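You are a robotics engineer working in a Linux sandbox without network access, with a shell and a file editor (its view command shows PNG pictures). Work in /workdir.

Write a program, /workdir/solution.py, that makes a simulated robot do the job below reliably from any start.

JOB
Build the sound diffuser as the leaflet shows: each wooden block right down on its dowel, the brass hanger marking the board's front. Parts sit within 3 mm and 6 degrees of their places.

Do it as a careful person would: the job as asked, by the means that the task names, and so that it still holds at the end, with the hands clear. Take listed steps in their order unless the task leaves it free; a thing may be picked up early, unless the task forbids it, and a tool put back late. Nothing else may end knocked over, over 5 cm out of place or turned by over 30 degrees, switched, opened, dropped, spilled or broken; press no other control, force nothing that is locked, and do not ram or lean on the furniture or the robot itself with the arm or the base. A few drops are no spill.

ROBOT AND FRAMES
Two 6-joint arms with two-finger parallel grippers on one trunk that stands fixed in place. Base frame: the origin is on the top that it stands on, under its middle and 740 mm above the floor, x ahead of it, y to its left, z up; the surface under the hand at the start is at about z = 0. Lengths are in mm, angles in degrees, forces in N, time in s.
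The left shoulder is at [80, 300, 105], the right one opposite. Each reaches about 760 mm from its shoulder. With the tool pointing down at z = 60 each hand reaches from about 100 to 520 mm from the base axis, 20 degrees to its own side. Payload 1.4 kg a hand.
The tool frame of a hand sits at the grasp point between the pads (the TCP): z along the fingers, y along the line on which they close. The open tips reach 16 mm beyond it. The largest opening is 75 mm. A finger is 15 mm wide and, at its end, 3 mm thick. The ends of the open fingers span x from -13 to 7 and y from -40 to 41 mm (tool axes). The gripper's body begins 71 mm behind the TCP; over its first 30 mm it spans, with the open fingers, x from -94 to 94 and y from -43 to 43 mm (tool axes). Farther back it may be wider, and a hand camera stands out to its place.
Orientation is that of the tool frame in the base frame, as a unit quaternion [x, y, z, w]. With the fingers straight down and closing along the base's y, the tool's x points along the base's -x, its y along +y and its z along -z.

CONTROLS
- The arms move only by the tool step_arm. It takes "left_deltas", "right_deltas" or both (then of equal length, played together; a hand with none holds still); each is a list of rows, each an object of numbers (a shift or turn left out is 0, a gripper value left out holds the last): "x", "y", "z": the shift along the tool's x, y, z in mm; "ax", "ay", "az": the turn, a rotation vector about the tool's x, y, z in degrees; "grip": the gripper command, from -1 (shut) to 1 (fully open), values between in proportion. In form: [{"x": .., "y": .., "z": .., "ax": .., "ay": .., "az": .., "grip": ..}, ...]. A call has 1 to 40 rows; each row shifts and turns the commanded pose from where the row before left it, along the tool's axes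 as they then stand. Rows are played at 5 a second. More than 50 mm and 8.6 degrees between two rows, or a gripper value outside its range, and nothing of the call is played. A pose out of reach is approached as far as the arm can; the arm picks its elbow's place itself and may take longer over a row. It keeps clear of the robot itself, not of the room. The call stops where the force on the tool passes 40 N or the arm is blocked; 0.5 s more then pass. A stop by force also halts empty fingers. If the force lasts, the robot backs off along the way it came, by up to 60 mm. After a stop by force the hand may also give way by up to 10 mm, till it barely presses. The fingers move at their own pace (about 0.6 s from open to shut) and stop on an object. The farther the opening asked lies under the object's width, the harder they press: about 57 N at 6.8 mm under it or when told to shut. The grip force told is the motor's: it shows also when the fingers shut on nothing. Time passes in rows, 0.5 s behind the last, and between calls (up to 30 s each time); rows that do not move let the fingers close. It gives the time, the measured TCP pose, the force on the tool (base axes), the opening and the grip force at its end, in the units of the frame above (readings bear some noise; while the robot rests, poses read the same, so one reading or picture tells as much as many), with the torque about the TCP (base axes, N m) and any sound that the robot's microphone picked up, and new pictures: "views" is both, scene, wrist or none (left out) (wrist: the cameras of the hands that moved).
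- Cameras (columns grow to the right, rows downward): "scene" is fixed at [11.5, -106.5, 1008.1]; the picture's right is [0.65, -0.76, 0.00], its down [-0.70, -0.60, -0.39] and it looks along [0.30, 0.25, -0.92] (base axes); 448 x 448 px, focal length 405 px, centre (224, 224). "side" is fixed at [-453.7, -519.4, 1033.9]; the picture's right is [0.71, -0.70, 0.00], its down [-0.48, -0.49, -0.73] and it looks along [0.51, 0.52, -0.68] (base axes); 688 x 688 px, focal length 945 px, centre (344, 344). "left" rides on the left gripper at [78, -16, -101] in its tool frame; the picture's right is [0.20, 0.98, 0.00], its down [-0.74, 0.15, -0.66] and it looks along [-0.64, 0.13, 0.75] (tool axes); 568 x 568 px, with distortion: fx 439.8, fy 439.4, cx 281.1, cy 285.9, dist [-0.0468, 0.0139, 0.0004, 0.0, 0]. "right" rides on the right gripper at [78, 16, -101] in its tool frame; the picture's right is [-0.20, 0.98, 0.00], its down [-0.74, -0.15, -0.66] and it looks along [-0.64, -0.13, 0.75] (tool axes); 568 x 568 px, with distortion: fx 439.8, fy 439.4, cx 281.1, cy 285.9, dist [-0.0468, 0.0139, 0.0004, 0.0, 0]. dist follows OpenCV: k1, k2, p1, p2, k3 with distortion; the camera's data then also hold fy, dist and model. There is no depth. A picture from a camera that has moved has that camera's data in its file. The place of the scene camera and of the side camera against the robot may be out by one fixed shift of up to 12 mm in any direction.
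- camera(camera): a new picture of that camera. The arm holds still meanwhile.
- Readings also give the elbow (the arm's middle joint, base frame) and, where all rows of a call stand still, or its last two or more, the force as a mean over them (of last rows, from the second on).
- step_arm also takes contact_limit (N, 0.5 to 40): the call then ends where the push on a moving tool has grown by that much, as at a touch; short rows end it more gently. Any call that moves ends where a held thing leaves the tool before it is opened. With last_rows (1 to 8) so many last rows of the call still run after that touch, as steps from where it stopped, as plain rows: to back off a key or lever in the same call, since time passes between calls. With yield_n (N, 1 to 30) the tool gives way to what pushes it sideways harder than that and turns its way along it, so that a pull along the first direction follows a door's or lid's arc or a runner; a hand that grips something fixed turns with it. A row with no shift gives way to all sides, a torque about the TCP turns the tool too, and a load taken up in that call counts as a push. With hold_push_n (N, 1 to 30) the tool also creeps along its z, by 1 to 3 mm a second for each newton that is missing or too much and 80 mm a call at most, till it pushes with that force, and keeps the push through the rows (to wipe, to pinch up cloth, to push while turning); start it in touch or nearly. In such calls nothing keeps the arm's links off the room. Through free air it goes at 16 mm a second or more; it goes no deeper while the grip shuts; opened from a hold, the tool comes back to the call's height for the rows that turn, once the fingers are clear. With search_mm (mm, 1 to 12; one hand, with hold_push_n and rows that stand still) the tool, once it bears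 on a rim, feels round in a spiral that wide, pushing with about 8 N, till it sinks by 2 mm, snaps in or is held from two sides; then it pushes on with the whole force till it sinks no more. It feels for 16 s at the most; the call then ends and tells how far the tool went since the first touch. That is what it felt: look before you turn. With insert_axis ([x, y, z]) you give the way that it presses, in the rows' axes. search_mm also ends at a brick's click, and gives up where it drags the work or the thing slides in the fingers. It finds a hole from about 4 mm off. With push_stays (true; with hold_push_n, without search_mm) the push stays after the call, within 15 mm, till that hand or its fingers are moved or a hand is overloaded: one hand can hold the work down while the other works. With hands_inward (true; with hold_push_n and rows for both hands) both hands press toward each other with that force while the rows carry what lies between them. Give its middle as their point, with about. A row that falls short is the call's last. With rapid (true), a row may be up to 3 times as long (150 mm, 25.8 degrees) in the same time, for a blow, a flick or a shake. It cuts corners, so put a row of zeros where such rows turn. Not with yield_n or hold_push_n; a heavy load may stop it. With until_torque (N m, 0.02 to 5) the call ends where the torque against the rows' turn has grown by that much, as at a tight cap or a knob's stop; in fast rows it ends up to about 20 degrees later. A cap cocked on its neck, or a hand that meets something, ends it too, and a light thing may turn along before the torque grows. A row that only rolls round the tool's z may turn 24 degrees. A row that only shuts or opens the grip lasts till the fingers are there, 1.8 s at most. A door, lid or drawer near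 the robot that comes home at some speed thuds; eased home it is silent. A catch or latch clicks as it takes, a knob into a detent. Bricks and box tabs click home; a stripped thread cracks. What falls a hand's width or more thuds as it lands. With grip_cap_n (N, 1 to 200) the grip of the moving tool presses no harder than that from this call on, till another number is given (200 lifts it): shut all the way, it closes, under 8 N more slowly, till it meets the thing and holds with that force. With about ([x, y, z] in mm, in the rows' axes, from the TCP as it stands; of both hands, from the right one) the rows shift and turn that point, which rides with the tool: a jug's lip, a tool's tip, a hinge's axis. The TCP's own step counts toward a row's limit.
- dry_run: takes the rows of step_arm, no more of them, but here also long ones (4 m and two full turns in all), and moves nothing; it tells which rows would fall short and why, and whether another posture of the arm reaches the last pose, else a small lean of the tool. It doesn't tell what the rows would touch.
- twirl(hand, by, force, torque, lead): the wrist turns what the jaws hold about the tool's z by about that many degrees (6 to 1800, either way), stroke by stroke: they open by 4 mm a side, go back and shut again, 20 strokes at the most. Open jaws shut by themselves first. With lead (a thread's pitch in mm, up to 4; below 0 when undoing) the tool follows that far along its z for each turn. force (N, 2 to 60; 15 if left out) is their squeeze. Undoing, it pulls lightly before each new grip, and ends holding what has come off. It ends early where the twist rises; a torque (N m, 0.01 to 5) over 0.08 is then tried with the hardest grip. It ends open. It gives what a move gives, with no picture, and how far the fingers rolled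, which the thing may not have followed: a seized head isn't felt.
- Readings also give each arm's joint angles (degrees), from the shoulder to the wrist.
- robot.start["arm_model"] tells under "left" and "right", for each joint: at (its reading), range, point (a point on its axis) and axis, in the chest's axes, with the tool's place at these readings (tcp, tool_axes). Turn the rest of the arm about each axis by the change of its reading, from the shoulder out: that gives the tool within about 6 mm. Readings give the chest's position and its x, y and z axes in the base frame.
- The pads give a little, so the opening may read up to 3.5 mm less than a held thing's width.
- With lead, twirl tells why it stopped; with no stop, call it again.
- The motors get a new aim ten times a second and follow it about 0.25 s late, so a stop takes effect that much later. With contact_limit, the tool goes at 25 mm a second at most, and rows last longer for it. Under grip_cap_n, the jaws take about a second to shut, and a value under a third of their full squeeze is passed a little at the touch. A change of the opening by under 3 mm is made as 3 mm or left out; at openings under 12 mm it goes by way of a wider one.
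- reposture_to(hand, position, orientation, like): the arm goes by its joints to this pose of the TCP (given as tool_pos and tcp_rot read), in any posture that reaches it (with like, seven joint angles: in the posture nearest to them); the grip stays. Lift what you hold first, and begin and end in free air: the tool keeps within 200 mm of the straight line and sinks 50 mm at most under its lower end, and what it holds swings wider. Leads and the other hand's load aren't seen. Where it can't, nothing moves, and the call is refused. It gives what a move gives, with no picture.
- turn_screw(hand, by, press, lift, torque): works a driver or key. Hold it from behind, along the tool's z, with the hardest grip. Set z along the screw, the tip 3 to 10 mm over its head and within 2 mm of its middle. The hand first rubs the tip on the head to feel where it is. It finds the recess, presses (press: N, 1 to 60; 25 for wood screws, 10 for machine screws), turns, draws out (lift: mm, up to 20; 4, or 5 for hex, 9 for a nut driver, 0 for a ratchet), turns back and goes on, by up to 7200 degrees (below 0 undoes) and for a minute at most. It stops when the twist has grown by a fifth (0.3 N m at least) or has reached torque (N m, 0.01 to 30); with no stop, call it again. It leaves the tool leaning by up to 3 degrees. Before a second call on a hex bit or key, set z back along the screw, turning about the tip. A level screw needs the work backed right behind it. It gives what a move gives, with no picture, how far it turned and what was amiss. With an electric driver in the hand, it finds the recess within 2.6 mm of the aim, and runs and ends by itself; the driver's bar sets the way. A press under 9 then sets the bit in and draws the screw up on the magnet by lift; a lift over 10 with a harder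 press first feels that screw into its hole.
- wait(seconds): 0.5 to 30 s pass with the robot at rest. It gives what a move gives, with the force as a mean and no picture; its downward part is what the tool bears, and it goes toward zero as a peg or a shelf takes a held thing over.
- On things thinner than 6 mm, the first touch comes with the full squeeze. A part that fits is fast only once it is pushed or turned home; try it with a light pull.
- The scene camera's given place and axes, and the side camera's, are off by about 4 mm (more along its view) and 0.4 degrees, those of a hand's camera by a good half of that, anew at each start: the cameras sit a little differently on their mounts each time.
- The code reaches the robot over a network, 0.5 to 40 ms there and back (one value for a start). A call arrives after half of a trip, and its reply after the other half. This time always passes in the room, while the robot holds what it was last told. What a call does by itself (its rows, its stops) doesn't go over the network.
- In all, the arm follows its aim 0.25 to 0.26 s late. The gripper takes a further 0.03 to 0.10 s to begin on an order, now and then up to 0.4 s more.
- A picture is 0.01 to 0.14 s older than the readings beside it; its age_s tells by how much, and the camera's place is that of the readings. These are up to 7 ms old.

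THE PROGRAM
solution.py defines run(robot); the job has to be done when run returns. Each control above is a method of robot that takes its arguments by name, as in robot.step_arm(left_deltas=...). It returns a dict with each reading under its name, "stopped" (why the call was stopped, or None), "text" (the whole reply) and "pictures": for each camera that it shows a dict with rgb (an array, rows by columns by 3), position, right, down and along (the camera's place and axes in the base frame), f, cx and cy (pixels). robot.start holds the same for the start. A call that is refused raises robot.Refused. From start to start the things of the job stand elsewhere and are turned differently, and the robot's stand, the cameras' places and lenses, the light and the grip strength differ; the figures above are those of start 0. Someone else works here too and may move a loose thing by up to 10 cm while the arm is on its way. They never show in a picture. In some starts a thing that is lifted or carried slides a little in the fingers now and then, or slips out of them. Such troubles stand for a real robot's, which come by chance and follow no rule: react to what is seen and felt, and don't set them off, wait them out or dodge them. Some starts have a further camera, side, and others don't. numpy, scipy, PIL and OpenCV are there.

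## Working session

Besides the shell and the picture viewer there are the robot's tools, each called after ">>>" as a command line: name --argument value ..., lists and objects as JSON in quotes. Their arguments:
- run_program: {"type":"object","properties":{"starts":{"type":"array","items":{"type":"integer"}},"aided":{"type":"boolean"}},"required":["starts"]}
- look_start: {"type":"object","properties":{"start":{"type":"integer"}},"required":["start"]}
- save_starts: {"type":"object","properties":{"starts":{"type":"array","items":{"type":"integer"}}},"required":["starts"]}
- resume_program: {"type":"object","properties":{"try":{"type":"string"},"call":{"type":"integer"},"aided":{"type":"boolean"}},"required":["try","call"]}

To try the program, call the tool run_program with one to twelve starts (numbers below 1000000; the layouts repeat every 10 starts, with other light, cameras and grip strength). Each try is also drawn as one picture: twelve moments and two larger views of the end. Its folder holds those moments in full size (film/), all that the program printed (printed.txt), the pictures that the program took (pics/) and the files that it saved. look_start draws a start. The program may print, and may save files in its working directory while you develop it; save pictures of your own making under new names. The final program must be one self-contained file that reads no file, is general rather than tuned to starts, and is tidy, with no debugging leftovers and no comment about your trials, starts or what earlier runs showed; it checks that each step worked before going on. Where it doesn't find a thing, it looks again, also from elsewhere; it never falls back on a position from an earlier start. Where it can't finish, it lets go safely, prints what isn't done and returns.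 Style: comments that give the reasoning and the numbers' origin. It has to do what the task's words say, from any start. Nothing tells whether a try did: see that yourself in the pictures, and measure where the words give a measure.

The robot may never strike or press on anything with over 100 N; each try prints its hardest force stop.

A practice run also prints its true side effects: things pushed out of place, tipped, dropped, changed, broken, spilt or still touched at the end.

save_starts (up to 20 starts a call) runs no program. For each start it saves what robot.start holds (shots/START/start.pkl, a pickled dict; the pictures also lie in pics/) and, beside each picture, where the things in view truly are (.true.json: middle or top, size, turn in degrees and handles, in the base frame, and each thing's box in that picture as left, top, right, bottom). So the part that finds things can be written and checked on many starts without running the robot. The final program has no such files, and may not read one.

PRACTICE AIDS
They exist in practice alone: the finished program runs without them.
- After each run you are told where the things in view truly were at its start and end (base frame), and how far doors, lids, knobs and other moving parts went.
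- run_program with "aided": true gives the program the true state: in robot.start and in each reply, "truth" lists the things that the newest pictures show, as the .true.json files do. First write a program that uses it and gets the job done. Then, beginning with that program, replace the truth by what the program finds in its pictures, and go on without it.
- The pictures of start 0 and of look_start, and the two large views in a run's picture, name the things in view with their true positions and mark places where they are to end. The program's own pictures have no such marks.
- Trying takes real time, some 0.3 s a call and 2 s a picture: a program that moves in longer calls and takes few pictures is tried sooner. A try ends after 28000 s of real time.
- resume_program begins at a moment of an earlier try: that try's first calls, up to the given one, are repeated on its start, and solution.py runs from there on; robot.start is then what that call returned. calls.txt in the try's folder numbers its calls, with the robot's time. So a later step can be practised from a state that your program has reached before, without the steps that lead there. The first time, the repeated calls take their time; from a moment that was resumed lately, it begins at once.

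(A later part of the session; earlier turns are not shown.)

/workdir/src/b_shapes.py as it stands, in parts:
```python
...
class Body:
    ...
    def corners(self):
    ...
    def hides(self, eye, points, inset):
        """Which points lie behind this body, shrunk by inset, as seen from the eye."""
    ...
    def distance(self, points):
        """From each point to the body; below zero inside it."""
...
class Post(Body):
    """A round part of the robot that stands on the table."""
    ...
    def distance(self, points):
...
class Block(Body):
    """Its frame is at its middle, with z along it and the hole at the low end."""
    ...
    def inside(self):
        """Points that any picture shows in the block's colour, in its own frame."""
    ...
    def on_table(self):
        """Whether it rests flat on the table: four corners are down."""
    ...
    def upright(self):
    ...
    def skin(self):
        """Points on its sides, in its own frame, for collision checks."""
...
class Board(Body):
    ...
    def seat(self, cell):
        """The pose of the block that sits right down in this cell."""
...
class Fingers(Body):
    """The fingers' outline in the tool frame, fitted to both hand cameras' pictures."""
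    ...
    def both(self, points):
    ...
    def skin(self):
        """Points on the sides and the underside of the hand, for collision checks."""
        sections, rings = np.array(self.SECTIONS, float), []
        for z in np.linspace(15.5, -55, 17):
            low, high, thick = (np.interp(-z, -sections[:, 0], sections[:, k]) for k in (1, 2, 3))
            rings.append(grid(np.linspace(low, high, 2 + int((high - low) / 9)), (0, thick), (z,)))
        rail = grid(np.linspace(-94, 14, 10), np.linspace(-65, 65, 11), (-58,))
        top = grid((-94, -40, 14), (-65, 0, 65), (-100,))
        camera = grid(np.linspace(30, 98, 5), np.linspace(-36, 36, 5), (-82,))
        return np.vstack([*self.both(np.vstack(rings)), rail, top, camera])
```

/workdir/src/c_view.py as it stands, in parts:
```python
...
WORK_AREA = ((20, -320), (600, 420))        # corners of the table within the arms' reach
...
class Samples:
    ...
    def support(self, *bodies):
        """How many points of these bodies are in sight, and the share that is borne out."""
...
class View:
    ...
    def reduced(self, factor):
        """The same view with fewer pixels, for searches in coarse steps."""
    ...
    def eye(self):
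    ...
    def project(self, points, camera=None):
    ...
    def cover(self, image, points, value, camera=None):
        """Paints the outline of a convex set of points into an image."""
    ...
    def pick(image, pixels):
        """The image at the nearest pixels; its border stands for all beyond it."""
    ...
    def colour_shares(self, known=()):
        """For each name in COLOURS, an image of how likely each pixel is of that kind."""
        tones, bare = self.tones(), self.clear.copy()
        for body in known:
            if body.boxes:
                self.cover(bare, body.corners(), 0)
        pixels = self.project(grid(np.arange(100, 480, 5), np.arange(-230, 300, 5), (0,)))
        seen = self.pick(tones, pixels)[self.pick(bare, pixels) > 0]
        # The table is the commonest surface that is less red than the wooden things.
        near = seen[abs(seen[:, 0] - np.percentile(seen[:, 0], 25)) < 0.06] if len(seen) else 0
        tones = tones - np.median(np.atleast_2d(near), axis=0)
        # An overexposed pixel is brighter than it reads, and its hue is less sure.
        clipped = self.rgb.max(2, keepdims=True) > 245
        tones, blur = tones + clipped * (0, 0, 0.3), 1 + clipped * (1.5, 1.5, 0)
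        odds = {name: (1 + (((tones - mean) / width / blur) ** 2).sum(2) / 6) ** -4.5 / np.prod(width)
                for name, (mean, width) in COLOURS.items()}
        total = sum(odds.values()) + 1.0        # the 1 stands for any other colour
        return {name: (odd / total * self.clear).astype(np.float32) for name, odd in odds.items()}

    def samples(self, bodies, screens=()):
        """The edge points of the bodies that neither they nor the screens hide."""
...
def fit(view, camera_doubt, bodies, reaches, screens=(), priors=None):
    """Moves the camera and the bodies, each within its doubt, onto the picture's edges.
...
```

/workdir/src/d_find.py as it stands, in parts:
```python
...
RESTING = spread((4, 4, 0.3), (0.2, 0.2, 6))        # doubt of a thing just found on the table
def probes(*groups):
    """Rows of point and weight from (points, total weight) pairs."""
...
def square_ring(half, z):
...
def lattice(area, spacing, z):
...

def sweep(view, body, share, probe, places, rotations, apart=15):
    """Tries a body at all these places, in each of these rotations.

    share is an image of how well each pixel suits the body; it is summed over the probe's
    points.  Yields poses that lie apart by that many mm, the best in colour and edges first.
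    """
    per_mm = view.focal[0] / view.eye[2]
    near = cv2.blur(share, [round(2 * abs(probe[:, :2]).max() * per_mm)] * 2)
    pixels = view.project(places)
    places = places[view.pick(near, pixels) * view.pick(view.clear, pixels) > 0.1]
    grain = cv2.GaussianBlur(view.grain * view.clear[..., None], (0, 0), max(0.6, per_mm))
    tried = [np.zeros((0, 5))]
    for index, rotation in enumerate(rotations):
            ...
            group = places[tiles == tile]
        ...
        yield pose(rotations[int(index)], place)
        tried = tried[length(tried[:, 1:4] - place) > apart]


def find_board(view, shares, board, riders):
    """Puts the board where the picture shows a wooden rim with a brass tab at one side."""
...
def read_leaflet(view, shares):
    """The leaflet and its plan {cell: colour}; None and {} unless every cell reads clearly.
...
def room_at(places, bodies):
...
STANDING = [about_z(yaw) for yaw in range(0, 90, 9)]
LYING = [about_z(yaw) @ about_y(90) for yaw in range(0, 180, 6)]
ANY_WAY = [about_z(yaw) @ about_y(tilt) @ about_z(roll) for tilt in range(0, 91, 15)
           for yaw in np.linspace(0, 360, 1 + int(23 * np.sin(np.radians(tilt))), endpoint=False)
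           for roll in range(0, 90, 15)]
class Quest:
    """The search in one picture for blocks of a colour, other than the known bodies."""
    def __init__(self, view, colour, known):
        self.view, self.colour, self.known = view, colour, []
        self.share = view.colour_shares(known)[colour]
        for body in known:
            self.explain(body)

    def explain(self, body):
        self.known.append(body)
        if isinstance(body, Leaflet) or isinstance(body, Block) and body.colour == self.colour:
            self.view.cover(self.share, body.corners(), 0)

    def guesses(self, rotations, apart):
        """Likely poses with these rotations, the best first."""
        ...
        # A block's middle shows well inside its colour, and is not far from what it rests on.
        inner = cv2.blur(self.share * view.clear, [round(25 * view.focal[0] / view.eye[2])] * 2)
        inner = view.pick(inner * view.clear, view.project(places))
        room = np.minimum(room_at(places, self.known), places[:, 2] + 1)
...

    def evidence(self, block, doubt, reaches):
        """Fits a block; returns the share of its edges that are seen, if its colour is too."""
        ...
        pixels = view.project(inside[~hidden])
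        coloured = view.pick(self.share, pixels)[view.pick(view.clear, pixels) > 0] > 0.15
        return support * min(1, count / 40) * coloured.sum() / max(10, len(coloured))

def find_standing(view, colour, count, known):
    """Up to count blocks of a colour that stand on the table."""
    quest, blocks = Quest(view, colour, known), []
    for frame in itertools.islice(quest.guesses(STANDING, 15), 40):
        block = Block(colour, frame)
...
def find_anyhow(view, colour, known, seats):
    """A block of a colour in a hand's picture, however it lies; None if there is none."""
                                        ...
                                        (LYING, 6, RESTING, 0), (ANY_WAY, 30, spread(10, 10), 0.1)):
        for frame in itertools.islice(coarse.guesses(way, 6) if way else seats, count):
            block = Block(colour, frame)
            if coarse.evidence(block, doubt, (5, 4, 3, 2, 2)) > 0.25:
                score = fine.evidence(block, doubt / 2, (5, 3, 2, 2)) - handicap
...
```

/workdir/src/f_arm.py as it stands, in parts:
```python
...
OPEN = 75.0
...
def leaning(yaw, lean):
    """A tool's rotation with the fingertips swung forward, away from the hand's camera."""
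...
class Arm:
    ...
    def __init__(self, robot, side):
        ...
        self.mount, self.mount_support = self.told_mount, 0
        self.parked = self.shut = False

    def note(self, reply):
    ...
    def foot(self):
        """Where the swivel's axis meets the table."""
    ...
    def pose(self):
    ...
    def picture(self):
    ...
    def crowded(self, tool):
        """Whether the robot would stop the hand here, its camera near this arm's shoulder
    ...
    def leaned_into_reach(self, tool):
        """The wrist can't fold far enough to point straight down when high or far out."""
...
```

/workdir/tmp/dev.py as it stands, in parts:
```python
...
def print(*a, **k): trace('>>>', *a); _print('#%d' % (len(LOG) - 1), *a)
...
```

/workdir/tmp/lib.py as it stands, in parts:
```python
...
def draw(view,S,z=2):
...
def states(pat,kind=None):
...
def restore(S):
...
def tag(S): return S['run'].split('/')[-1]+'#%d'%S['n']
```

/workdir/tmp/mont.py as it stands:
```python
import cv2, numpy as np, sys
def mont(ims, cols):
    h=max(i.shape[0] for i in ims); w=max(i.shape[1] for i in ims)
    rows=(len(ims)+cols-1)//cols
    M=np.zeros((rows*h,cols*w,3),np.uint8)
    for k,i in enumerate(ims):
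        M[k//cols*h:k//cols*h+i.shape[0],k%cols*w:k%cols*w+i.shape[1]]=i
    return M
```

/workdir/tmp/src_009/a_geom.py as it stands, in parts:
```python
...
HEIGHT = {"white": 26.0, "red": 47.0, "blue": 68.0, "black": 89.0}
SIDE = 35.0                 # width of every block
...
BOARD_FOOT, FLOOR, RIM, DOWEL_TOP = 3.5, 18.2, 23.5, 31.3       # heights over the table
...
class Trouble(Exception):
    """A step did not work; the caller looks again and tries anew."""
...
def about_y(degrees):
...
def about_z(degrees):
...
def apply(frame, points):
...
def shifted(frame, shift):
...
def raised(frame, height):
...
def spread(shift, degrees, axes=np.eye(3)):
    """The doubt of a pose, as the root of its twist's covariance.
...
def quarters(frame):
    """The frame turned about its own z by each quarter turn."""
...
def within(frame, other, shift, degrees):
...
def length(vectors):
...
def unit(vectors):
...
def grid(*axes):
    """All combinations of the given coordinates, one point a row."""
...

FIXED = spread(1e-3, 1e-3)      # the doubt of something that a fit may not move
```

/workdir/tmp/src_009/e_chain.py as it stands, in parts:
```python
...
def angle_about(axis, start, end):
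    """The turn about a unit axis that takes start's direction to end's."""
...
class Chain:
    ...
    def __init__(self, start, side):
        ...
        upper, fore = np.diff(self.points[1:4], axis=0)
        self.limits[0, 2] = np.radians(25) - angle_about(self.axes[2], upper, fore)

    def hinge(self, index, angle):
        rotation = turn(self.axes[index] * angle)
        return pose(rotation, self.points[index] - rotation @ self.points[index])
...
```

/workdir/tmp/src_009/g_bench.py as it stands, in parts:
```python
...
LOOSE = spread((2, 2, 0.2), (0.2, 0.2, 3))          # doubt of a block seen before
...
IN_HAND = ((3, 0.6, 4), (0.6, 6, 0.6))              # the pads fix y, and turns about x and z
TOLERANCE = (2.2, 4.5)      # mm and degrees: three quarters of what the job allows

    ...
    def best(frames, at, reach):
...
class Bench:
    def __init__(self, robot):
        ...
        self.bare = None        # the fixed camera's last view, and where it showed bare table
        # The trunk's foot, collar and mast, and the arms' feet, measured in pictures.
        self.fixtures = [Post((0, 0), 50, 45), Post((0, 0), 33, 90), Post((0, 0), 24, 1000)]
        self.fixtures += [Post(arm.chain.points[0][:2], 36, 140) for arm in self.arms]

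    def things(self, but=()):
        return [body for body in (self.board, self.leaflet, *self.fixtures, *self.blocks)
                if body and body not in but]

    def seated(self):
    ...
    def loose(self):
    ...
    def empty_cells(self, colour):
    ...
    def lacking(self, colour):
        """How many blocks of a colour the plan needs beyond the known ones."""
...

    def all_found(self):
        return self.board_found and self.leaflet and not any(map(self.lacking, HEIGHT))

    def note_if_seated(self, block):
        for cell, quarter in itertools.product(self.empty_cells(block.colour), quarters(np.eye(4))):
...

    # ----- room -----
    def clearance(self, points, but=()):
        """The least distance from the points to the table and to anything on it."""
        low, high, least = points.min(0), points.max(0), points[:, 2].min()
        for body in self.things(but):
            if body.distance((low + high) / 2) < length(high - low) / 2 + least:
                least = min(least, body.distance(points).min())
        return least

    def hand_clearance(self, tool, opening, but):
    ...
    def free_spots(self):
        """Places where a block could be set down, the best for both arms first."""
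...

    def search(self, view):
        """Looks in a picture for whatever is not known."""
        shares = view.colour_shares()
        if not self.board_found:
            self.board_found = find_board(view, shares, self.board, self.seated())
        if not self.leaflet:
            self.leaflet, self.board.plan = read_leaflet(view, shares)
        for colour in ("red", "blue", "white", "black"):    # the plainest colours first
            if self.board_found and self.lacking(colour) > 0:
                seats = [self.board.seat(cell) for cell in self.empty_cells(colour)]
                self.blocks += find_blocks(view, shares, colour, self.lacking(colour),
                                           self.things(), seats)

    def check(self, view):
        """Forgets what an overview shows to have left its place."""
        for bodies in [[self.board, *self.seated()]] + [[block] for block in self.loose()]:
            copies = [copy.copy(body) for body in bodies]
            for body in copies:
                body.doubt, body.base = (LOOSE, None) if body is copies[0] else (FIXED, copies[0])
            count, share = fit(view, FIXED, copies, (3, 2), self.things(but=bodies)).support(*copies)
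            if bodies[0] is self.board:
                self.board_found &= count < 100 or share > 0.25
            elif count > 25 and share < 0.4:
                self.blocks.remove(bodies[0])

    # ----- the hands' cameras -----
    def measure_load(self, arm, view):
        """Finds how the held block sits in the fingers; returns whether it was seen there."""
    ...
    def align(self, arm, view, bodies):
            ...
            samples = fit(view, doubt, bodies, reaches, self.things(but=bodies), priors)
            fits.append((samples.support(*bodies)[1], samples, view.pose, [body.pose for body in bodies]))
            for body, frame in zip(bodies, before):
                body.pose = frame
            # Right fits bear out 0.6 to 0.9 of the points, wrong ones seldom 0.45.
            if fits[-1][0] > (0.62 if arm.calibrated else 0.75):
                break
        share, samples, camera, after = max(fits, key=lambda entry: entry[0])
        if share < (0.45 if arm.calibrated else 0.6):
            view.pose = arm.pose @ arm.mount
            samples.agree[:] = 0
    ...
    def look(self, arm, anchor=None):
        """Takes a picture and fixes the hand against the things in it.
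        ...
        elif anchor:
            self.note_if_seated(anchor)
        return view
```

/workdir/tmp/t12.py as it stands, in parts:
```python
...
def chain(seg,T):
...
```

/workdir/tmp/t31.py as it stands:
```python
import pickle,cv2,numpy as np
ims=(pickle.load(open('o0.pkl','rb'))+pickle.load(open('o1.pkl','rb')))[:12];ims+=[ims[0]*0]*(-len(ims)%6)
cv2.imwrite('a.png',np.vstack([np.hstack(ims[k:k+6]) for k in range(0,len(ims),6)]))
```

```bash
cd /workdir && python3 - <<'EOF'
s=open('src/c_view.py').read()
old=s[s.index('        seen = self.pick(tones, pixels)[self.pick(bare'):s.index('        tones = tones - np.median')]
new='''        seen = self.pick(tones, pixels)[self.pick(bare, pixels) > 0]
        # Blue things aside, the table is the commonest surface less red than the wooden ones.
        seen = seen[seen[:, 0] > -0.15]
        near = seen[abs(seen[:, 0] - np.percentile(seen[:, 0], 25)) < 0.06] if len(seen) else 0
'''
s=s.replace(old,new)
open('src/c_view.py','w').write(s)
s=open('src/d_find.py').read()
s=s.replace('''        self.share = view.colour_shares(known)[colour]
        for body in known:''','''        self.share, self.open = view.colour_shares(known)[colour], view.clear.copy()
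        for body in known:''')
s=s.replace('''            self.view.cover(self.share, body.corners(), 0)
''','''            self.view.cover(self.open, body.corners(), 0)
            self.share *= self.open
''')
s=s.replace('''        inner = cv2.blur(self.share * view.clear, [round(25 * view.focal[0] / view.eye[2])] * 2)
''','''        inner = cv2.blur(self.share, [round(25 * view.focal[0] / view.eye[2])] * 2)
''')
s=s.replace('''        coloured = view.pick(self.share, pixels)[view.pick(view.clear, pixels) > 0] > 0.15
''','''        coloured = view.pick(self.share, pixels)[view.pick(self.open, pixels) > 0] > 0.15
''')
s=s.replace('''    def explain(self, body):
        self.known.append(body)
''','''    def explain(self, body):
        """Where a known block or the leaflet's print shows the colour, it tells nothing."""
        self.known.append(body)
''')
open('src/d_find.py','w').write(s)
EOF
cd tmp; rm -f a.png; export OMP_NUM_THREADS=1; (timeout 560 python3 t30.py 2 80 noseats > o0.txt 2>&1 &) ; timeout 560 python3 t30.py 1 90 > o1.txt 2>&1; sleep 15; cat o0.txt o1.txt; python3 t31.py
```

```text
009_start11#143 red 21.9122264364533 13.5s dist 167 
009_start22#381 black None 2.5s dist 159 
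009_start11#180 red 20.56944891103136 13.4s dist 166 
009_start10#108 black 0.20435989022860357 1.1s dist 196 GHOST
33 36 3.827191220389472
33 33 3.0827446200630884
```

View /workdir/tmp/a.png

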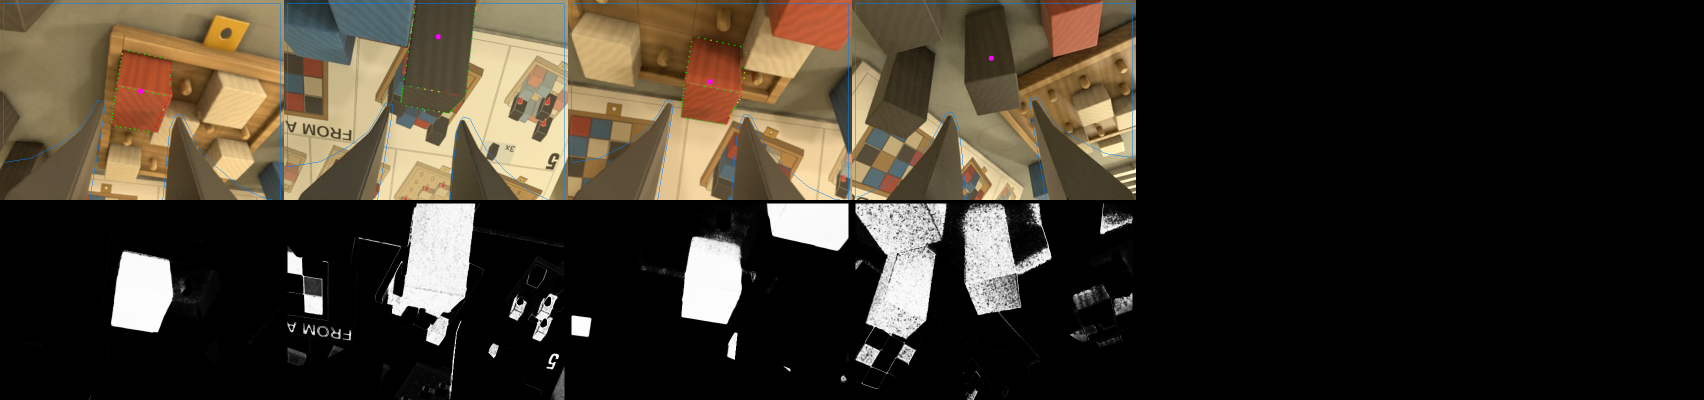

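```bash
cd /workdir/tmp; cat > t33.py <<'EOF'
from lib import *
SS={tag(S):S for S in states('009_start1[01]','look')}
S=SS['009_start10#108'];b,arm,an=restore(S);b.search=lambda v:None;v=b.look(arm,None)
g=find_anyhow(v,'black',b.things(),[b.board.seat(c) for c in b.empty_cells('black')]);print(g and g.pose,[(x.colour,x.pose[:3,3]) for x in b.blocks if x.colour=='black'], b.leaflet.pose[:3,3])
im=draw(v,fit(v,FIXED,[g],(2,),b.things()),1);cv2.imwrite('a.png',im)
for t in ('009_start11#143','009_start11#180'):
    S=SS[t];b,arm,an=restore(S);b.search=lambda v:None;v=b.look(arm,None);x=an;b.blocks.remove(x)
    fine,coarse=Quest(v,'red',b.things()),Quest(v.reduced(3),'red',b.things());print('true',x.pose[:3,3],coarse.evidence(Block('red',x.pose),spread(10,10),(5,4,3,2,2)),fine.evidence(Block('red',x.pose),spread(5,5),(5,3,2,2)))
    for f in itertools.islice(coarse.guesses(ANY_WAY,6),30):
        k=Block('red',f);c=coarse.evidence(k,spread(10,10),(5,4,3,2,2));e=fine.evidence(k,spread(5,5),(5,3,2,2));print(f[:3,3],f[:3,2],'%.2f %.2f'%(c,e),'%.1f'%length(k.corners()[:,None]-x.corners()).min(1).max())
EOF
rm -f a.png; python3 t33.py
```

```text
[[  0.78   0.54  -0.32 525.79]
 [ -0.42   0.08  -0.9  370.87]
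 [ -0.46   0.84   0.3   47.89]
 [  0.     0.     0.     1.  ]] [('black', array([451.37, -65.07,  44.53])), ('black', array([ 383.54, -116.47,   44.48])), ('black', array([372.31, -41.95,  44.43]))] [533.39  -9.1   65.56]
true [312.58  28.13  41.85] 0.9320540326034076 0.8268931629775106
[311.  28.  32.] [-0.5   0.    0.87] 0.00 0.00 21.9
[314.  28.  46.] [-0.96  0.13  0.26] 0.72 0.64 21.9
[302.  28.  46.] [-0.5   0.    0.87] 0.52 0.42 19.8
[323.  28.  32.] [0.26 0.   0.97] 0.68 0.00 22.0
[308.  25.  46.] [0.87 0.   0.5 ] 0.60 0.36 24.0
[317.  31.  32.] [0.87 0.   0.5 ] 0.00 0.00 23.3
[338.  31.  32.] [-0.7  -0.13  0.71] 0.00 0.00 41.3
[323.  31.  46.] [-0.7  -0.13  0.71] 0.35 0.27 33.1
[311.  49.  32.] [0. 1. 0.] 0.00 0.22 34.6
[305.  43.  46.] [0. 1. 0.] 0.40 0.28 30.4
[311.  40.  32.] [-0.43 -0.56  0.71] 0.00 0.00 31.4
[305.  31.  32.] [-0.5   0.    0.87] 0.00 0.39 26.1
[308.  22.  32.] [-0.43  0.25  0.87] 0.00 0.00 24.4
[308.  28.  60.] [-0.7  -0.13  0.71] 0.42 0.22 33.2
[302.  37.  46.] [0. 1. 0.] 0.48 0.40 24.6
[311.  34.  46.] [0.87 0.   0.5 ] 0.52 0.45 29.3
[320.  25.  46.] [-0.97  0.26  0.  ] 0.85 0.63 14.5
[356.  22.  32.] [-0.96  0.13  0.26] 0.58 0.49 50.0
[347.  25.  32.] [-0.87  0.    0.5 ] 0.00 0.00 50.3
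[332.  25.  46.] [-0.96  0.13  0.26] 0.50 0.44 28.2
[335.  25.  32.] [-0.96  0.13  0.26] 0.56 0.44 30.6
[317.  22.  32.] [0.87 0.   0.5 ] 0.44 0.36 24.2
[341.  25.  46.] [-0.96  0.13  0.26] 0.58 0.49 49.7
[323.  37.  32.] [-0.7  -0.13  0.71] 0.00 0.00 32.6
[317.  28.  60.] [-0.96  0.13  0.26] 0.50 0.40 19.0
[329.  31.  32.] [0.71 0.   0.71] 0.00 0.00 33.9
[296.  25.  46.] [-0.26 -0.97  0.  ] 0.30 0.20 22.0
[326.  25.  60.] [-0.7  -0.13  0.71] 0.34 0.16 30.0
[302.  49.  46.] [-0.32 -0.91  0.26] 0.23 0.13 38.3
[311.  58.  32.] [-0.07  0.96  0.26] 0.00 0.00 42.8
true [428.62  88.5   40.89] 0.8878071862026985 0.8333429368708337
[425.  88.  46.] [-0.96  0.13  0.26] 0.81 0.68 20.6
[437.  88.  32.] [0. 0. 1.] 0.00 0.00 20.8
[422.  91.  32.] [-0.7  -0.13  0.71] 0.00 0.00 29.8
[431.  91.  32.] [0.71 0.   0.71] 0.00 0.00 26.9
[470.  91.  18.] [-0. -1.  0.] 0.27 0.16 46.9
[419.  91.  46.] [0.97 0.   0.26] 0.53 0.34 23.6
[437.  91.  46.] [-0.7  -0.13  0.71] 0.51 0.43 31.6
[440.  94.  32.] [-0.13 -0.22  0.97] 0.00 0.00 23.7
[416.  94.  32.] [-0.13 -0.22  0.97] 0.47 0.00 20.8
[425.  85.  32.] [-0.7   0.13  0.71] 0.00 0.00 27.7
[407.  88.  60.] [-0.43 -0.25  0.87] 0.50 0.33 40.0
[410.  91.  32.] [0.71 0.   0.71] 0.00 0.00 27.1
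[431.  82.  32.] [-0.5   0.    0.87] 0.00 0.00 23.3
[479.  91.  18.] [-0.07  0.96  0.26] 0.00 0.00 59.5
[413.  94.  46.] [-0.43 -0.25  0.87] 0.65 0.00 27.1
[428.  94.  46.] [0.71 0.   0.71] 0.66 0.51 26.2
[470.  82.  18.] [-0.7   0.13  0.71] 0.79 0.35 49.8
[413.  91.  60.] [-0.96  0.13  0.26] 0.62 0.54 31.8
[416.  85.  46.] [-0.07  0.96  0.26] 0.44 0.27 25.5
[416.  97.  60.] [0.26 0.97 0.  ] 0.40 0.23 26.0
[404.  94.  32.] [-0.96 -0.13  0.26] 0.00 0.00 37.1
[398.  76.  60.] [0.2  0.95 0.26] 0.21 0.13 43.9
[434.  85.  46.] [-0.7   0.13  0.71] 0.79 0.43 29.8
[392.  88.  60.] [-0.7  -0.13  0.71] 0.19 0.25 52.0
[449.  91.  46.] [ 0.13 -0.22  0.97] 0.43 0.30 24.9
[434.  97.  32.] [-0.6  -0.37  0.71] 0.00 0.00 26.4
[395. 100.  74.] [0. 1. 0.] 0.35 0.23 47.7
[404.  82.  60.] [-0.07  0.96  0.26] 0.33 0.21 42.2
[434.  97.  46.] [ 0.82 -0.27  0.5 ] 0.46 0.28 30.5
[419. 100.  32.] [-0.51  0.7   0.5 ] 0.00 0.00 36.5
```

View /workdir/tmp/a.png

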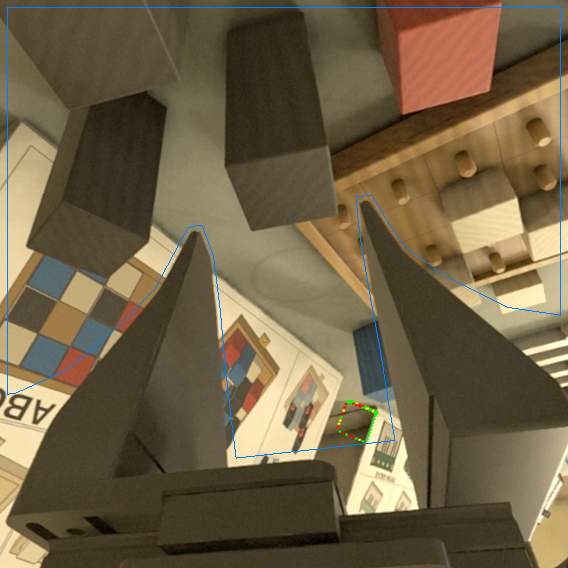

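```bash
cd /workdir && python3 - <<'EOF'
s=open('src/d_find.py').read()
s=s.replace('''def sweep(view, body, share, probe, places, rotations, apart=15):
    """Tries a body at all these places, in each of these rotations.

    share is an image of how well each pixel suits the body; it is summed over the probe's
    points.  Yields poses that lie apart by that many mm, the best in colour and edges first.
    """''','''def sweep(view, body, share, probe, places, rotations, blur=1.0):
    """Tries a body at all these places, in each of these rotations.

    share is an image of how well each pixel suits the body; it is summed over the probe's
    points.  Edges count within blur mm.  Yields distinct poses, the best first.
    """''')
s=s.replace("(0, 0), max(0.6, per_mm))","(0, 0), max(0.6, blur * per_mm))")
s=s.replace('''        tried = tried[length(tried[:, 1:4] - place) > apart]
''','''        # Some face of a pose that is turned another way faces well off this one's faces.
        turned = abs(np.array(rotations)[:, :, 2] @ rotations[int(index)][:, 2]) < 0.9
        tried = tried[(length(tried[:, 1:4] - place) > 15) | turned[tried[:, 4].astype(int)]]
''')
s=s.replace('''        # Some face of a pose that is turned another way faces well off this one's faces.
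''','')
old=s[s.index('    def guesses(self'):s.index('    def evidence(self')]
new='''    def guesses(self, rotations):
        """Likely poses with these rotations, the best first."""
        view, model = self.view, Block(self.colour, np.eye(4))
        heights = [model.height / 2] if rotations is STANDING else \\
            [SIDE / 2] if rotations is LYING else range(18, 130, 12)
        places = np.vstack([lattice(WORK_AREA, 3, z) for z in heights])
        # A block's middle shows well inside its colour.  Under 1.25 px a mm (of the full
        # picture) a hand's camera looks past the work, at things of any kind.
        inner = cv2.blur(self.share, [round(25 * view.focal[0] / view.eye[2])] * 2)
        inner = view.pick(inner * view.clear, view.project(places))
        room = room_at(places, self.known)
        inner *= (room > 11) & (length(places - view.eye) < view.eye[2] + 200)
        if rotations is ANY_WAY:        # it has to rest on something
            inner *= room < length(model.half)
        likeliest = np.argsort(-inner)[:min(np.sum(inner > 0.15), 10 ** 6 // len(rotations))]
        return sweep(view, model, self.share, probes((model.inside(), 1)), places[likeliest],
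                     rotations, 2.5 if rotations is ANY_WAY else 1.0)

'''
s=s.replace(old,new)
s=s.replace('''        # A block's middle shows well inside its colour.  Under 1.25 px a mm (of the full
        # picture) a hand's camera looks past the work, at things of any kind.
''','''        # A block's middle shows well inside its colour.  What a hand's camera shows far
        # off and at a flat angle is mostly background.
''')
s=s.replace("quest.guesses(STANDING, 15)","quest.guesses(STANDING)").replace("coarse.guesses(way, 6)","coarse.guesses(way)")
s=s.replace("coarse.evidence(block, doubt, (5, 4, 3, 2, 2))","coarse.evidence(block, doubt, (6, 5, 4, 3, 2, 2))")
open('src/d_find.py','w').write(s)
EOF
cd tmp; rm -f a.png; export OMP_NUM_THREADS=1; (timeout 560 python3 t30.py 2 80 noseats > o0.txt 2>&1 &) ; timeout 560 python3 t30.py 3 80 noseats > o1.txt 2>&1; sleep 15; cat o0.txt o1.txt; python3 t31.py
```

```text
009_start22#381 black None 4.3s dist 159 
35 36 3.893176085419125
009_start8#331 black None 26.8s dist 185 
009_start24#56 white None 5.3s dist 199 
37 39 6.808990600781563
```

```bash
cd /workdir; grep -n '>>>' runs/009_start30/trace.txt | head -40; grep -n 'out of reach\|blocked' runs/009_start30/trace.txt | head -12 | cut -c1-260; python3 - <<'EOF'
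import pickle,numpy as np
L=pickle.load(open('/workdir/runs/009_start30/log.pkl','rb'))
print(L[0][2]['arm_model']['left']['range'],L[0][2]['arm_model']['left']['at'])
n=0
for k,(name,kw,r) in enumerate(L):
    if name=='step_arm' and ('reach' in r['text'] or r['stopped']) and k>330:
        print(k,r['text'][:60].replace('\n',' '),[l for l in r['text'].split('\n') if 'reach' in l or 'stopped' in l],r['left_tool_pos'],r['right_tool_pos']);n+=1
        if n>5:break
EOF
```

```text
43:>>> Looking again: things are not as they were
74:>>> Looking again: things are not as they were
180:>>> Looking again: things are not as they were
425:>>> Looking again: the block slipped out of the fingers
501:>>> Looking again: the black block is not where it was
510:>>> Looking again: the black block is not where it was
519:>>> Looking again: the black block is not where it was
528:>>> Looking again: the black block is not where it was
544:>>> Looking again: the left hand does not see the board
560:>>> Looking again: the left hand does not see the board
576:>>> Looking again: the left hand does not see the board
592:>>> Looking again: the left hand does not see the board
608:>>> Looking again: the left hand does not see the board
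624:>>> Looking again: the left hand does not see the board
640:>>> Looking again: the left hand does not see the board
656:>>> Looking again: the left hand does not see the board
672:>>> Looking again: the left hand does not see the board
688:>>> Looking again: the left hand does not see the board
704:>>> Looking again: the left hand does not see the board
720:>>> Looking again: the left hand does not see the board
736:>>> Looking again: the left hand does not see the board
752:>>> Looking again: the left hand does not see the board
768:>>> Looking again: the left hand does not see the board
784:>>> Looking again: the left hand does not see the board
800:>>> Looking again: the left hand does not see the board
802:>>> Not done: blocks still to be placed: 1 black
497:  #379 t590.2 r n29 [ 84.6 211.9 152.8] F [ -1.3 -10.   -5.2] w 50.2   ['right hand out of reach, approached as far as the arm can']
502:  #381 t599.0 r n27 [ 84.5 211.9 153.5] F [-0.3  0.7 -0.2] w 50.2   ['right hand out of reach, approached as far as the arm can']
506:  #383 t602.4 l n21 [290.9 398.6 157.4] F [ 0.9  0.1 -0.1] w 46.1   ['left hand out of reach, approached as far as the arm can']
511:  #385 t608.6 l n1 [290.9 398.6 157.5] F [ 0.8  0.2 -0.5] w 46.1   ['left hand out of reach, approached as far as the arm can']
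515:  #387 t612.1 l n21 [290.9 398.6 157.5] F [ 1.3 -0.2 -0.3] w 46.1   ['left hand out of reach, approached as far as the arm can']
520:  #389 t619.0 l n1 [290.9 398.6 157.5] F [-0.4  0.2  0. ] w 46.1   ['left hand out of reach, approached as far as the arm can']
524:  #391 t621.7 l n21 [290.9 398.6 157.6] F [ 0.5  0.4 -0.4] w 46.1   ['left hand out of reach, approached as far as the arm can']
529:  #393 t626.7 l n1 [290.8 398.6 157.6] F [-0.2  0.5 -0.1] w 46.1   ['left hand out of reach, approached as far as the arm can']
532:  #395 t628.6 l n12 [290.8 398.6 157.6] F [-0.1 -0.2  0.5] w 46.1   ['left hand out of reach, approached as far as the arm can']
534:  #397 t633.2 l n11 [290.8 398.6 157.6] F [ 0.1 -0.4  0.9] w 46.1   ['left hand out of reach, approached as far as the arm can']
536:  #399 t637.9 l n20 [290.8 398.6 157.7] F [ 1.2  0.6 -0.3] w 46.1   ['left hand out of reach, approached as far as the arm can']
538:  #401 t641.7 l n10 [290.8 398.6 157.7] F [-0.1  0.3 -0.9] w 46.1   ['left hand out of reach, approached as far as the arm can']
[[-148.0, 173.0], [-88.0, 118.0], [0.0, 0.0], [2.0, 175.0], [-88.0, 88.0], [2.0, 178.0], [-118.0, 118.0]] [0.37, 25.55, 0.0, 76.14, 79.37, 89.64, 0.45]
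379 time: 590.2 left_tool_pos: [290.7, 399.0, 157.5] left_tcp_ro ['right hand out of reach, approached as far as the arm can: row 27 (row 27: the arm would meet the other arm; short by 21.0 mm and 2.0 degrees)'] [290.7, 399.0, 157.5] [84.6, 211.9, 152.8]
381 time: 599.0 left_tool_pos: [290.7, 399.0, 157.6] left_tcp_ro ['right hand out of reach, approached as far as the arm can: row 1 (row 1: the arm would meet the other arm; short by 6.0 mm and 1.0 degrees)'] [290.7, 399.0, 157.6] [84.5, 211.9, 153.5]
383 time: 602.4 left_tool_pos: [290.9, 398.6, 157.4] left_tcp_ro ['left hand out of reach, approached as far as the arm can: row 1 (row 1: the arm would meet the other arm; short by 9.0 mm and 2.0 degrees)'] [290.9, 398.6, 157.4] [85.1, 211.9, 153.6]
385 time: 608.6 left_tool_pos: [290.9, 398.6, 157.5] left_tcp_ro ['left hand out of reach, approached as far as the arm can: row 1 (row 1: the arm would meet the other arm; short by 4.0 mm and 1.0 degrees)'] [290.9, 398.6, 157.5] [85.1, 211.9, 153.5]
387 time: 612.1 left_tool_pos: [290.9, 398.6, 157.5] left_tcp_ro ['left hand out of reach, approached as far as the arm can: row 1 (row 1: the arm would meet the other arm; short by 11.0 mm and 2.0 degrees)'] [290.9, 398.6, 157.5] [85.1, 211.9, 153.5]
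389 time: 619.0 left_tool_pos: [290.9, 398.6, 157.5] left_tcp_ro ['left hand out of reach, approached as far as the arm can: row 1 (row 1: the arm would meet the other arm; short by 4.0 mm and 1.0 degrees)'] [290.9, 398.6, 157.5] [85.2, 211.9, 153.5]
```

```bash
cd /workdir && python3 - <<'EOF'
s=open('src/g_bench.py').read()
s=s.replace('''        # The trunk's foot, collar and mast, and the arms' feet, measured in pictures.
        self.fixtures = [Post((0, 0), 50, 45), Post((0, 0), 33, 90), Post((0, 0), 24, 1000)]
        self.fixtures += [Post(arm.chain.points[0][:2], 36, 140) for arm in self.arms]

    def things(self, but=()):
        return [body for body in (self.board, self.leaflet, *self.fixtures, *self.blocks)
                if body and body not in but]
''','''        self.place_fixtures()

    def place_fixtures(self):
        """The trunk's foot, collar and mast, and the arms' feet, measured in pictures."""
        self.fixtures = [Post((0, 0), 50, 45), Post((0, 0), 33, 90), Post((0, 0), 24, 1000)]
        self.fixtures += [Post(arm.foot, 42, 140) for arm in self.arms]

    def things(self, but=()):
        bodies = [self.board_found and self.board, self.leaflet, *self.fixtures, *self.blocks]
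        return [body for body in bodies if body and body not in but]
''')
s=s.replace('''    def all_found(self):
        return self.board_found and self.leaflet and not any(map(self.lacking, HEIGHT))
''','''    def sought(self):
        """The colours of the blocks whose places are not known, the plainest first."""
        return [colour for colour in ("red", "blue", "white", "black") if self.lacking(colour) > 0]

    def all_found(self):
        return self.board_found and self.leaflet and not self.sought()
''')
old=s[s.index('    def search(self, view):'):s.index("    # ----- the hands' cameras -----")]
new='''    def find_kit(self, view):
        """Looks for the board and the leaflet if need be; returns whether both are known."""
        shares = view.colour_shares()
        if not self.board_found:
            self.board_found = find_board(view, shares, self.board, self.seated())
        if not self.leaflet:
            self.leaflet, self.board.plan = read_leaflet(view, shares)
        return self.board_found and self.leaflet

    def find_laid_out(self, view):
        """Finds the blocks as they were laid out: all standing, well apart."""
        for colour in self.sought():
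            self.blocks += find_standing(view, colour, self.lacking(colour), self.things())

    def hints(self, view):
        """Where an overview shows what may be a missing block.  At 14 pixels a block's
        width, it can't tell for sure, nor how the block lies."""
        for colour in self.sought():
            quest, places = Quest(view, colour, self.things()), []
            blocks = [Block(colour, frame) for way in (STANDING, LYING, ANY_WAY)
                      for frame in itertools.islice(quest.guesses(way), 12)]
            for block in sorted(blocks, key=lambda block: -quest.evidence(block, LOOSE, (3, 2))):
                place = block.pose[:3, 3]
                if self.lacking(colour) > 0 and len(places) < 2 + self.lacking(colour) \\
                        and all(length(place - other) > 50 for other in places):
                    places.append(place)
                    yield place

    def check(self, view):
        """Forgets what an overview shows to have left its place."""
        groups = [[self.board, *self.seated()]] * self.board_found + [[each] for each in self.loose()]
        for bodies in groups:
            copies = [copy.copy(body) for body in bodies]
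            for body in copies:
                body.doubt, body.base = (LOOSE, None) if body is copies[0] else (FIXED, copies[0])
            count, share = fit(view, FIXED, copies, (3, 2), self.things(but=bodies)).support(*copies)
            if bodies[0] is self.board:
                self.board_found = count < 100 or share > 0.25
            elif count > 25 and share < 0.4:
                self.blocks.remove(bodies[0])

'''
s=s.replace(old,new)
s=s.replace('''    def measure_load(self, arm, view):''','''    def search(self, view):
        """Looks in a hand's picture for the blocks whose places are not known."""
        for colour in self.sought():
            while self.lacking(colour) > 0:
                seats = [self.board.seat(cell) for cell in self.empty_cells(colour)]
                block = find_anyhow(view, colour, self.things(), seats)
                if not block:
                    break
                self.blocks.append(block)
                self.appraise(view, block)

    def appraise(self, view, block):
        """Notes whether a block sits in its place, or else at which end its hole is."""
        for cell, quarter in itertools.product(self.empty_cells(block.colour), quarters(np.eye(4))):
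            if within(block.pose, self.board.seat(cell) @ quarter, *TOLERANCE):
                block.cell, block.quarter, block.base = cell, quarter, self.board
                return
        for end in (block.pose, block.pose @ TURNED_OVER):
            holed = shows_hole(view, end @ pose(position=(0, 0, block.height / 2)), self.things([block]))
            if holed is not None:
                block.pose, block.hole_known = end @ TURNED_OVER if holed else end, True

    def measure_load(self, arm, view):''')
old=s[s.index('    def note_if_seated(self'):s.index('    # ----- room -----')]
s=s.replace(old,'')
s=s.replace("            self.note_if_seated(anchor)","            self.appraise(view, anchor)")
s=s.replace('''            fits.append((samples.support(*bodies)[1], samples, view.pose, [body.pose for body in bodies]))
''','''            after = [body.pose for body in bodies]
            fits.append((samples.support(*bodies)[1], samples, view.pose, after))
''')
s=s.replace('''            if fits[-1][0] > (0.62 if arm.calibrated else 0.75):
                break
''','''            if fits[-1][0] > (0.62 if arm.calibrated else 0.75):
                break
            if arm.calibrated:          # it may be the board that has been pushed a little
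                self.board.doubt = RESTING
''')
s=s.replace('''TOLERANCE = (2.2, 4.5) ''','''TURNED_OVER = pose(about_y(180))
TOLERANCE = (2.2, 4.5) ''')
open('src/g_bench.py','w').write(s)

s=open('src/d_find.py').read()
s+='''

def shows_hole(view, end, screens):
    """Whether a block's end has a hole; None if it is not seen.  end's z points out of it."""
    circle = np.array([about_z(angle)[:, 0] for angle in range(0, 360, 20)])
    inner, outer = (apply(end, np.vstack([circle * radius for radius in radii]))
                    for radii in ((1, 2, 3), (8, 10, 12)))
    sight = view.eye - end[:3, 3]
    if unit(sight) @ end[:3, 2] < 0.35 or length(sight) > 330 \\
            or not view.pick(view.clear, view.project(outer)).all() \\
            or any(body.hides(view.eye, outer, -1).any() for body in screens):
        return None
    tones = view.tones()
    inner, outer = (np.median(view.pick(tones, view.project(points)), axis=0) for points in (inner, outer))
    return length(inner - outer) > 0.25
'''
open('src/d_find.py','w').write(s)

s=open('src/b_shapes.py').read()
s=s.replace('''        camera = grid(np.linspace(30, 98, 5), np.linspace(-36, 36, 5), (-82,))
        return np.vstack([*self.both(np.vstack(rings)), rail, top, camera])''','''        camera = grid(np.linspace(30, 98, 5), np.linspace(-36, 36, 5), (-82, -125))
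        wrist = grid((-40, 0, 40), (-40, 0, 40), (-125, -150, -175, -200))
        return np.vstack([*self.both(np.vstack(rings)), rail, top, camera, wrist])''')
open('src/b_shapes.py','w').write(s)
s=open('src/f_arm.py').read()
s=s.replace('''        self.parked = self.shut = False
''','''        self.parked = self.shut = False
''')
open('src/f_arm.py','w').write(s)
s=open('src/e_chain.py').read()
s=s.replace('''        self.limits[0, 2] = np.radians(25) - angle_about(self.axes[2], upper, fore)
''','''        self.limits[0, 2] = np.radians(25) - angle_about(self.axes[2], upper, fore)
        # Near its limits the fifth joint lines the sixth up with the fourth; stay well short.
        self.limits[:, 4] *= 0.75
''')
open('src/e_chain.py','w').write(s)
EOF
cat > src/h_plan.py <<'EOF'

# --------------------------------------------------------------------------------------
# Choosing the next move
# --------------------------------------------------------------------------------------
RELEASE_OPENING = SIDE + 11
PAD_MIDDLE = np.array([-3.0, 0.0, 8.0])     # in the tool's frame
TIP = grid((-5, 6.5), (0,), (15.5,))        # the corners of a finger's end
HOVER = 20.0                # the gap at which the hand stops to look, over a block or the table
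DOWEL = DOWEL_TOP - FLOOR

# One end of a move: the block's pose there, how far the hand rises straight from it, the
# fingers' opening, and the block that is taken or the cell that is filled.
Stop = namedtuple("Stop", "frame lift opening block cell ease", defaults=(None, None, 0))
Move = namedtuple("Move", "merit arm grasp source target", defaults=(None,))


def top_grasps(block):
    """(merit, the tool's pose in the block's frame) for a block that stands upright."""
    for lean, depth in itertools.product((-16, -8, 0, 8, 16, 24, 32, 42), (16, 26, 36)):
        if depth < block.height - 8:
            rotation = leaning(0, lean)
            z = block.height / 2 - depth - (TIP @ rotation.T)[:, 2].min()
            # A deep and nearly upright grasp holds a block best.
            yield (0.15 * depth - 0.01 * (lean - 6) ** 2,
                   pose(rotation, (-(rotation @ PAD_MIDDLE)[0], 0, z)))


def any_grasps(block):
    """The same for a block that has fallen: from any side, by its top, middle or foot."""
    palm, model = Fingers(SIDE + 20).skin(), Block(block.colour, np.eye(4))
    for lean, end, shallow in itertools.product(range(-170, 181, 10), (1, 0, -1), (0, 6)):
        rotation = leaning(0, lean)
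        pad = -shallow * rotation[:, 2] * (1, 1, 0) + (0, 0, end * max(block.height / 2 - 15, 3))
        grasp = pose(rotation, pad - rotation @ PAD_MIDDLE)
        if model.distance(apply(grasp, palm)).min() > 8:
            yield -length(pad) / 8, grasp


def backed(tool, distance):
    """The tool drawn back as nearly upward as a block between its fingers lets it."""
    return shifted(tool, distance * unit(UP - tool[2, 1] * tool[:3, 1]))


def standing(block, spot):
    """The stop that stands a block on a spot of the table."""
    return Stop(pose(position=spot + UP * block.height / 2), HOVER, RELEASE_OPENING)


def lying(spot, yaw):
    return Stop(pose(about_z(yaw) @ about_y(90), spot + UP * SIDE / 2), HOVER, RELEASE_OPENING)


def first(moves):
    return next(filter(None, moves), None)


class Planner:
    def __init__(self, bench):
        self.bench = bench
        self.tried = []         # (arm, tool pose) of things gone wrong and of looks in search
        self.least_room = self.opening = 0
        self.absent = None      # a block that is thought away

    def times_tried(self, arm, tool):
        """Where something did not work, another hand or another turn of it may do better."""
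        return sum(arm is other and within(raised(before, tool[2, 3] - before[2, 3]), tool, 25, 20)
                   for other, before in self.tried)

    # ----- looking -----
    def vantage(self, arm, place, yaw, lean, height):
        """The tool's pose that brings a place on the table to the middle of its picture."""
        back = about_z(yaw) @ (40 + 2.2 * lean, 0, 0)
        position = np.append((place - back)[:2], self.bench.ceiling() + height)
        return arm.leaned_into_reach(pose(leaning(yaw, lean), position))

    def lookout(self, faces):
        """The arm and the tool's pose that best show one of the faces (middle, normal)."""
        options = []
        for arm, yaw, lean, (middle, normal) in itertools.product(
                self.bench.arms, range(-135, 136, 15), (10, 25), faces):
            tool = self.vantage(arm, middle, yaw, lean, 35)
            if arm.slack(tool).min() < 0 or arm.crowded(tool) \
                    or self.bench.hand_clearance(tool, OPEN, ()) < 15:
                continue
            eye = apply(tool, arm.mount[:3, 3])
            patch = middle + 10 * normal + grid(*[(-9, 0, 9)] * 3)
            hidden = np.any([body.hides(eye, patch, 0) for body in self.bench.things()], axis=0)
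            merit = min(unit(eye - middle) @ normal, 0.7) * (1 - hidden.mean()) \
                + 0.1 * min(arm.slack(tool).min(), 0.3) - 0.3 * self.times_tried(arm, tool)
            options.append((merit, arm, tool))
        return max(options, key=lambda option: option[0], default=(0, None, None))[1:]

    # ----- grasping -----
    def ease(self, arm, tool, stop):
        """How comfortably the hand works at this pose and above it; None if not at all."""
        # The fingers have to point down a little at least, and close nearly level.
        if tool[2, 2] > -0.3 or abs(tool[2, 1]) > 0.72:
            return None
        above = backed(tool, stop.lift)
        slack = min(arm.slack(above).min(), arm.slack(tool).min())
        if slack < 0 or arm.crowded(tool):
            return None
        room = self.bench.hand_clearance(tool, stop.opening, [stop.block, self.absent])
        if room < self.least_room:
            return None
        ease = min(room, 12) + min(np.degrees(slack), 8) / 3 - 5 * self.times_tried(arm, tool)
        if stop.block:          # the hand's camera has to see the block before it is taken
            eye = apply(above, arm.mount[:3, 3])
            hidden = [other.hides(eye, stop.block.corners(), 0) for other in self.bench.blocks
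                      if other is not stop.block]
            ease -= 12 * np.any(hidden, axis=0).mean()
        return ease

    def best_stop(self, arm, grasp, stops):
        """The stop, turned by the quarter that suits this grasp best; None if none does."""
        options = []
        for stop in stops:
            for frame in quarters(stop.frame):
                tool = frame @ grasp
                if stop.block:
                    stop = stop._replace(lift=HOVER + stop.block.top() - apply(tool, TIP)[:, 2].min())
                options.append(stop._replace(frame=frame, ease=self.ease(arm, tool, stop)))
        return max((stop for stop in options if stop.ease is not None),
                   key=lambda stop: stop.ease, default=None)

    def holds(self, blocks):
        """The ways to take hold of one of these blocks of a kind, as moves without a target."""
        sources = [Stop(block.pose, 0, self.opening, block) for block in blocks]
        grasps = (top_grasps if blocks[0].upright() else any_grasps)(blocks[0])
        return [Move(merit + source.ease, arm, grasp, source)
                for (merit, grasp), arm in itertools.product(grasps, self.bench.arms)
                if (source := self.best_stop(arm, grasp, sources))]

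    def best_move(self, holds, targets):
        moves = [hold._replace(merit=hold.merit + target.ease, target=target) for hold in holds
                 if (target := self.best_stop(hold.arm, hold.grasp, targets))]
        return max(moves, key=lambda move: move.merit, default=None)

    def to_table(self, block, spots):
        """A move that stands the block upright on one of the spots.

        A hand turns a block by little over 90 degrees.  One that lies badly for that, or is
        upside down, is first laid where a second move can stand it up.
        """
        holds = self.holds([block])

        def stand_up(holds):
            return first(self.best_move(holds, [standing(block, spot)]) for spot in spots)

        move = stand_up(holds)
        if move or block.upright():
            return move
        for spot, yaw in itertools.product(spots, range(0, 360, 45)):
            move = self.best_move(holds, [lying(spot, yaw)])
            if move and stand_up(self.holds([Block(block.colour, move.target.frame)])):
                return move
        return None

    def moves_for(self, blocks, seats):
        """Moves that bring one of these blocks nearer to its seat, the most direct first."""
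        spots = self.bench.free_spots()[:12]
        ready = [block for block in blocks if block.upright()]
        if ready:
            holds = self.holds(ready)
            yield self.best_move(holds, seats)
            # No grasp suits both a block and its seat: hand it over by way of the table.
            for stop in [standing(ready[0], spot) for spot in spots]:
                move = self.best_move(holds, [stop])
                if move and self.best_move(self.holds([Block(ready[0].colour, stop.frame)]), seats):
                    yield move
        for block in sorted(blocks, key=lambda block: -block.top()):
            if not block.upright():
                yield self.to_table(block, spots)

    def clearing_moves(self, blocks, seats):
        """Moves that take a neighbour of these blocks, or of their seats, out of the way."""
        places = np.array([block.pose for block in blocks] + [seat.frame for seat in seats])[:, :2, 3]

        def gap(place):
            return length(places - place[:2]).min()

        def hinders(other):
            self.absent = other
            freed = first(self.moves_for(blocks, seats))
            self.absent = None
            return bool(freed)

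        near = [other for other in self.bench.loose()
                if other not in blocks and gap(other.pose[:3, 3]) < 120]
        spots = [spot for spot in self.bench.free_spots() if gap(spot) > 130][:8]
        for other in sorted(near, key=lambda other: (not hinders(other), gap(other.pose[:3, 3]))):
            yield self.to_table(other, spots)

    def next_move(self, colour):
        bench = self.bench
        # What lies on the board or on other blocks is in the way of everything else.
        blocks, seats = [block for block in bench.loose() if not block.on_table()], []
        if not blocks:
            blocks = [block for block in bench.loose() if block.colour == colour]
            seats = [Stop(bench.board.seat(cell), self.levels(cell)[0] + 8, RELEASE_OPENING, cell=cell)
                     for cell in bench.empty_cells(colour)]
        if not blocks:
            raise Trouble(f"no {colour} block is found")
        # The hand is placed to about 2 mm, so less room than 4 is a last resort.
        for self.least_room, self.opening in ((4, SIDE + 15), (2, SIDE + 9)):
            move = first(itertools.chain(self.moves_for(blocks, seats), self.clearing_moves(blocks, seats)))
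            if move:
                return move
        raise Trouble(f"no {blocks[0].colour} block can be taken to its place")

    # ----- going down among the seated blocks -----
    def neighbours(self, cell):
        return [block for block in self.bench.seated()
                if abs(np.subtract(block.cell, cell)).max() == 1]

    def levels(self, cell):
        """The heights over the floor at which a block going into this cell meets something."""
        return sorted({block.height for block in self.neighbours(cell)} | {DOWEL}, reverse=True)

    def berth(self, block, cell, level):
        """The sideways shift that gives the neighbours' tops at this level the widest berth.

        It may bring the block against a taller neighbour, whose side then guides it.
        """
        seat = self.bench.board.seat(cell)
        shifts = grid(*[np.linspace(-3, 3, 13)] * 2, (0,)) @ seat[:3, :3].T
        outline = apply(seat, square_ring(SIDE / 2, -block.height / 2 + level - 3))
        merit = -0.25 * length(shifts)
        for other in self.neighbours(cell):
            gap = other.distance(shifts[:, None] + outline).min(1)
            if other.height > level:
                merit += 3 * np.minimum(gap - 0.2, 0)
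            elif other.height == level:
                merit += np.minimum(gap, 3.5)
        return shifts[merit.argmax()] * (level > DOWEL)
EOF
python3 - <<'EOF'
s=open('/workdir/src/a_geom.py').read()
s=s.replace('''FIXED = spread(1e-3, 1e-3)      #''','''UP = np.array([0.0, 0.0, 1.0])
FIXED = spread(1e-3, 1e-3)      #''')
open('/workdir/src/a_geom.py','w').write(s)
s=open('/workdir/src/g_bench.py').read()
s=s.replace('''    # ----- room -----
''','''    # ----- room -----
    def ceiling(self):
        """The height of the tallest thing that the hands may pass over."""
        top = max([block.top() for block in self.blocks] + [HEIGHT["black"]])
        # A block whose place is not known may stand on a dowel's tip, or lie on other blocks.
        return top + DOWEL_TOP * (not self.all_found())

''')
open('/workdir/src/g_bench.py','w').write(s)
EOF
```

```text
(no output)
```

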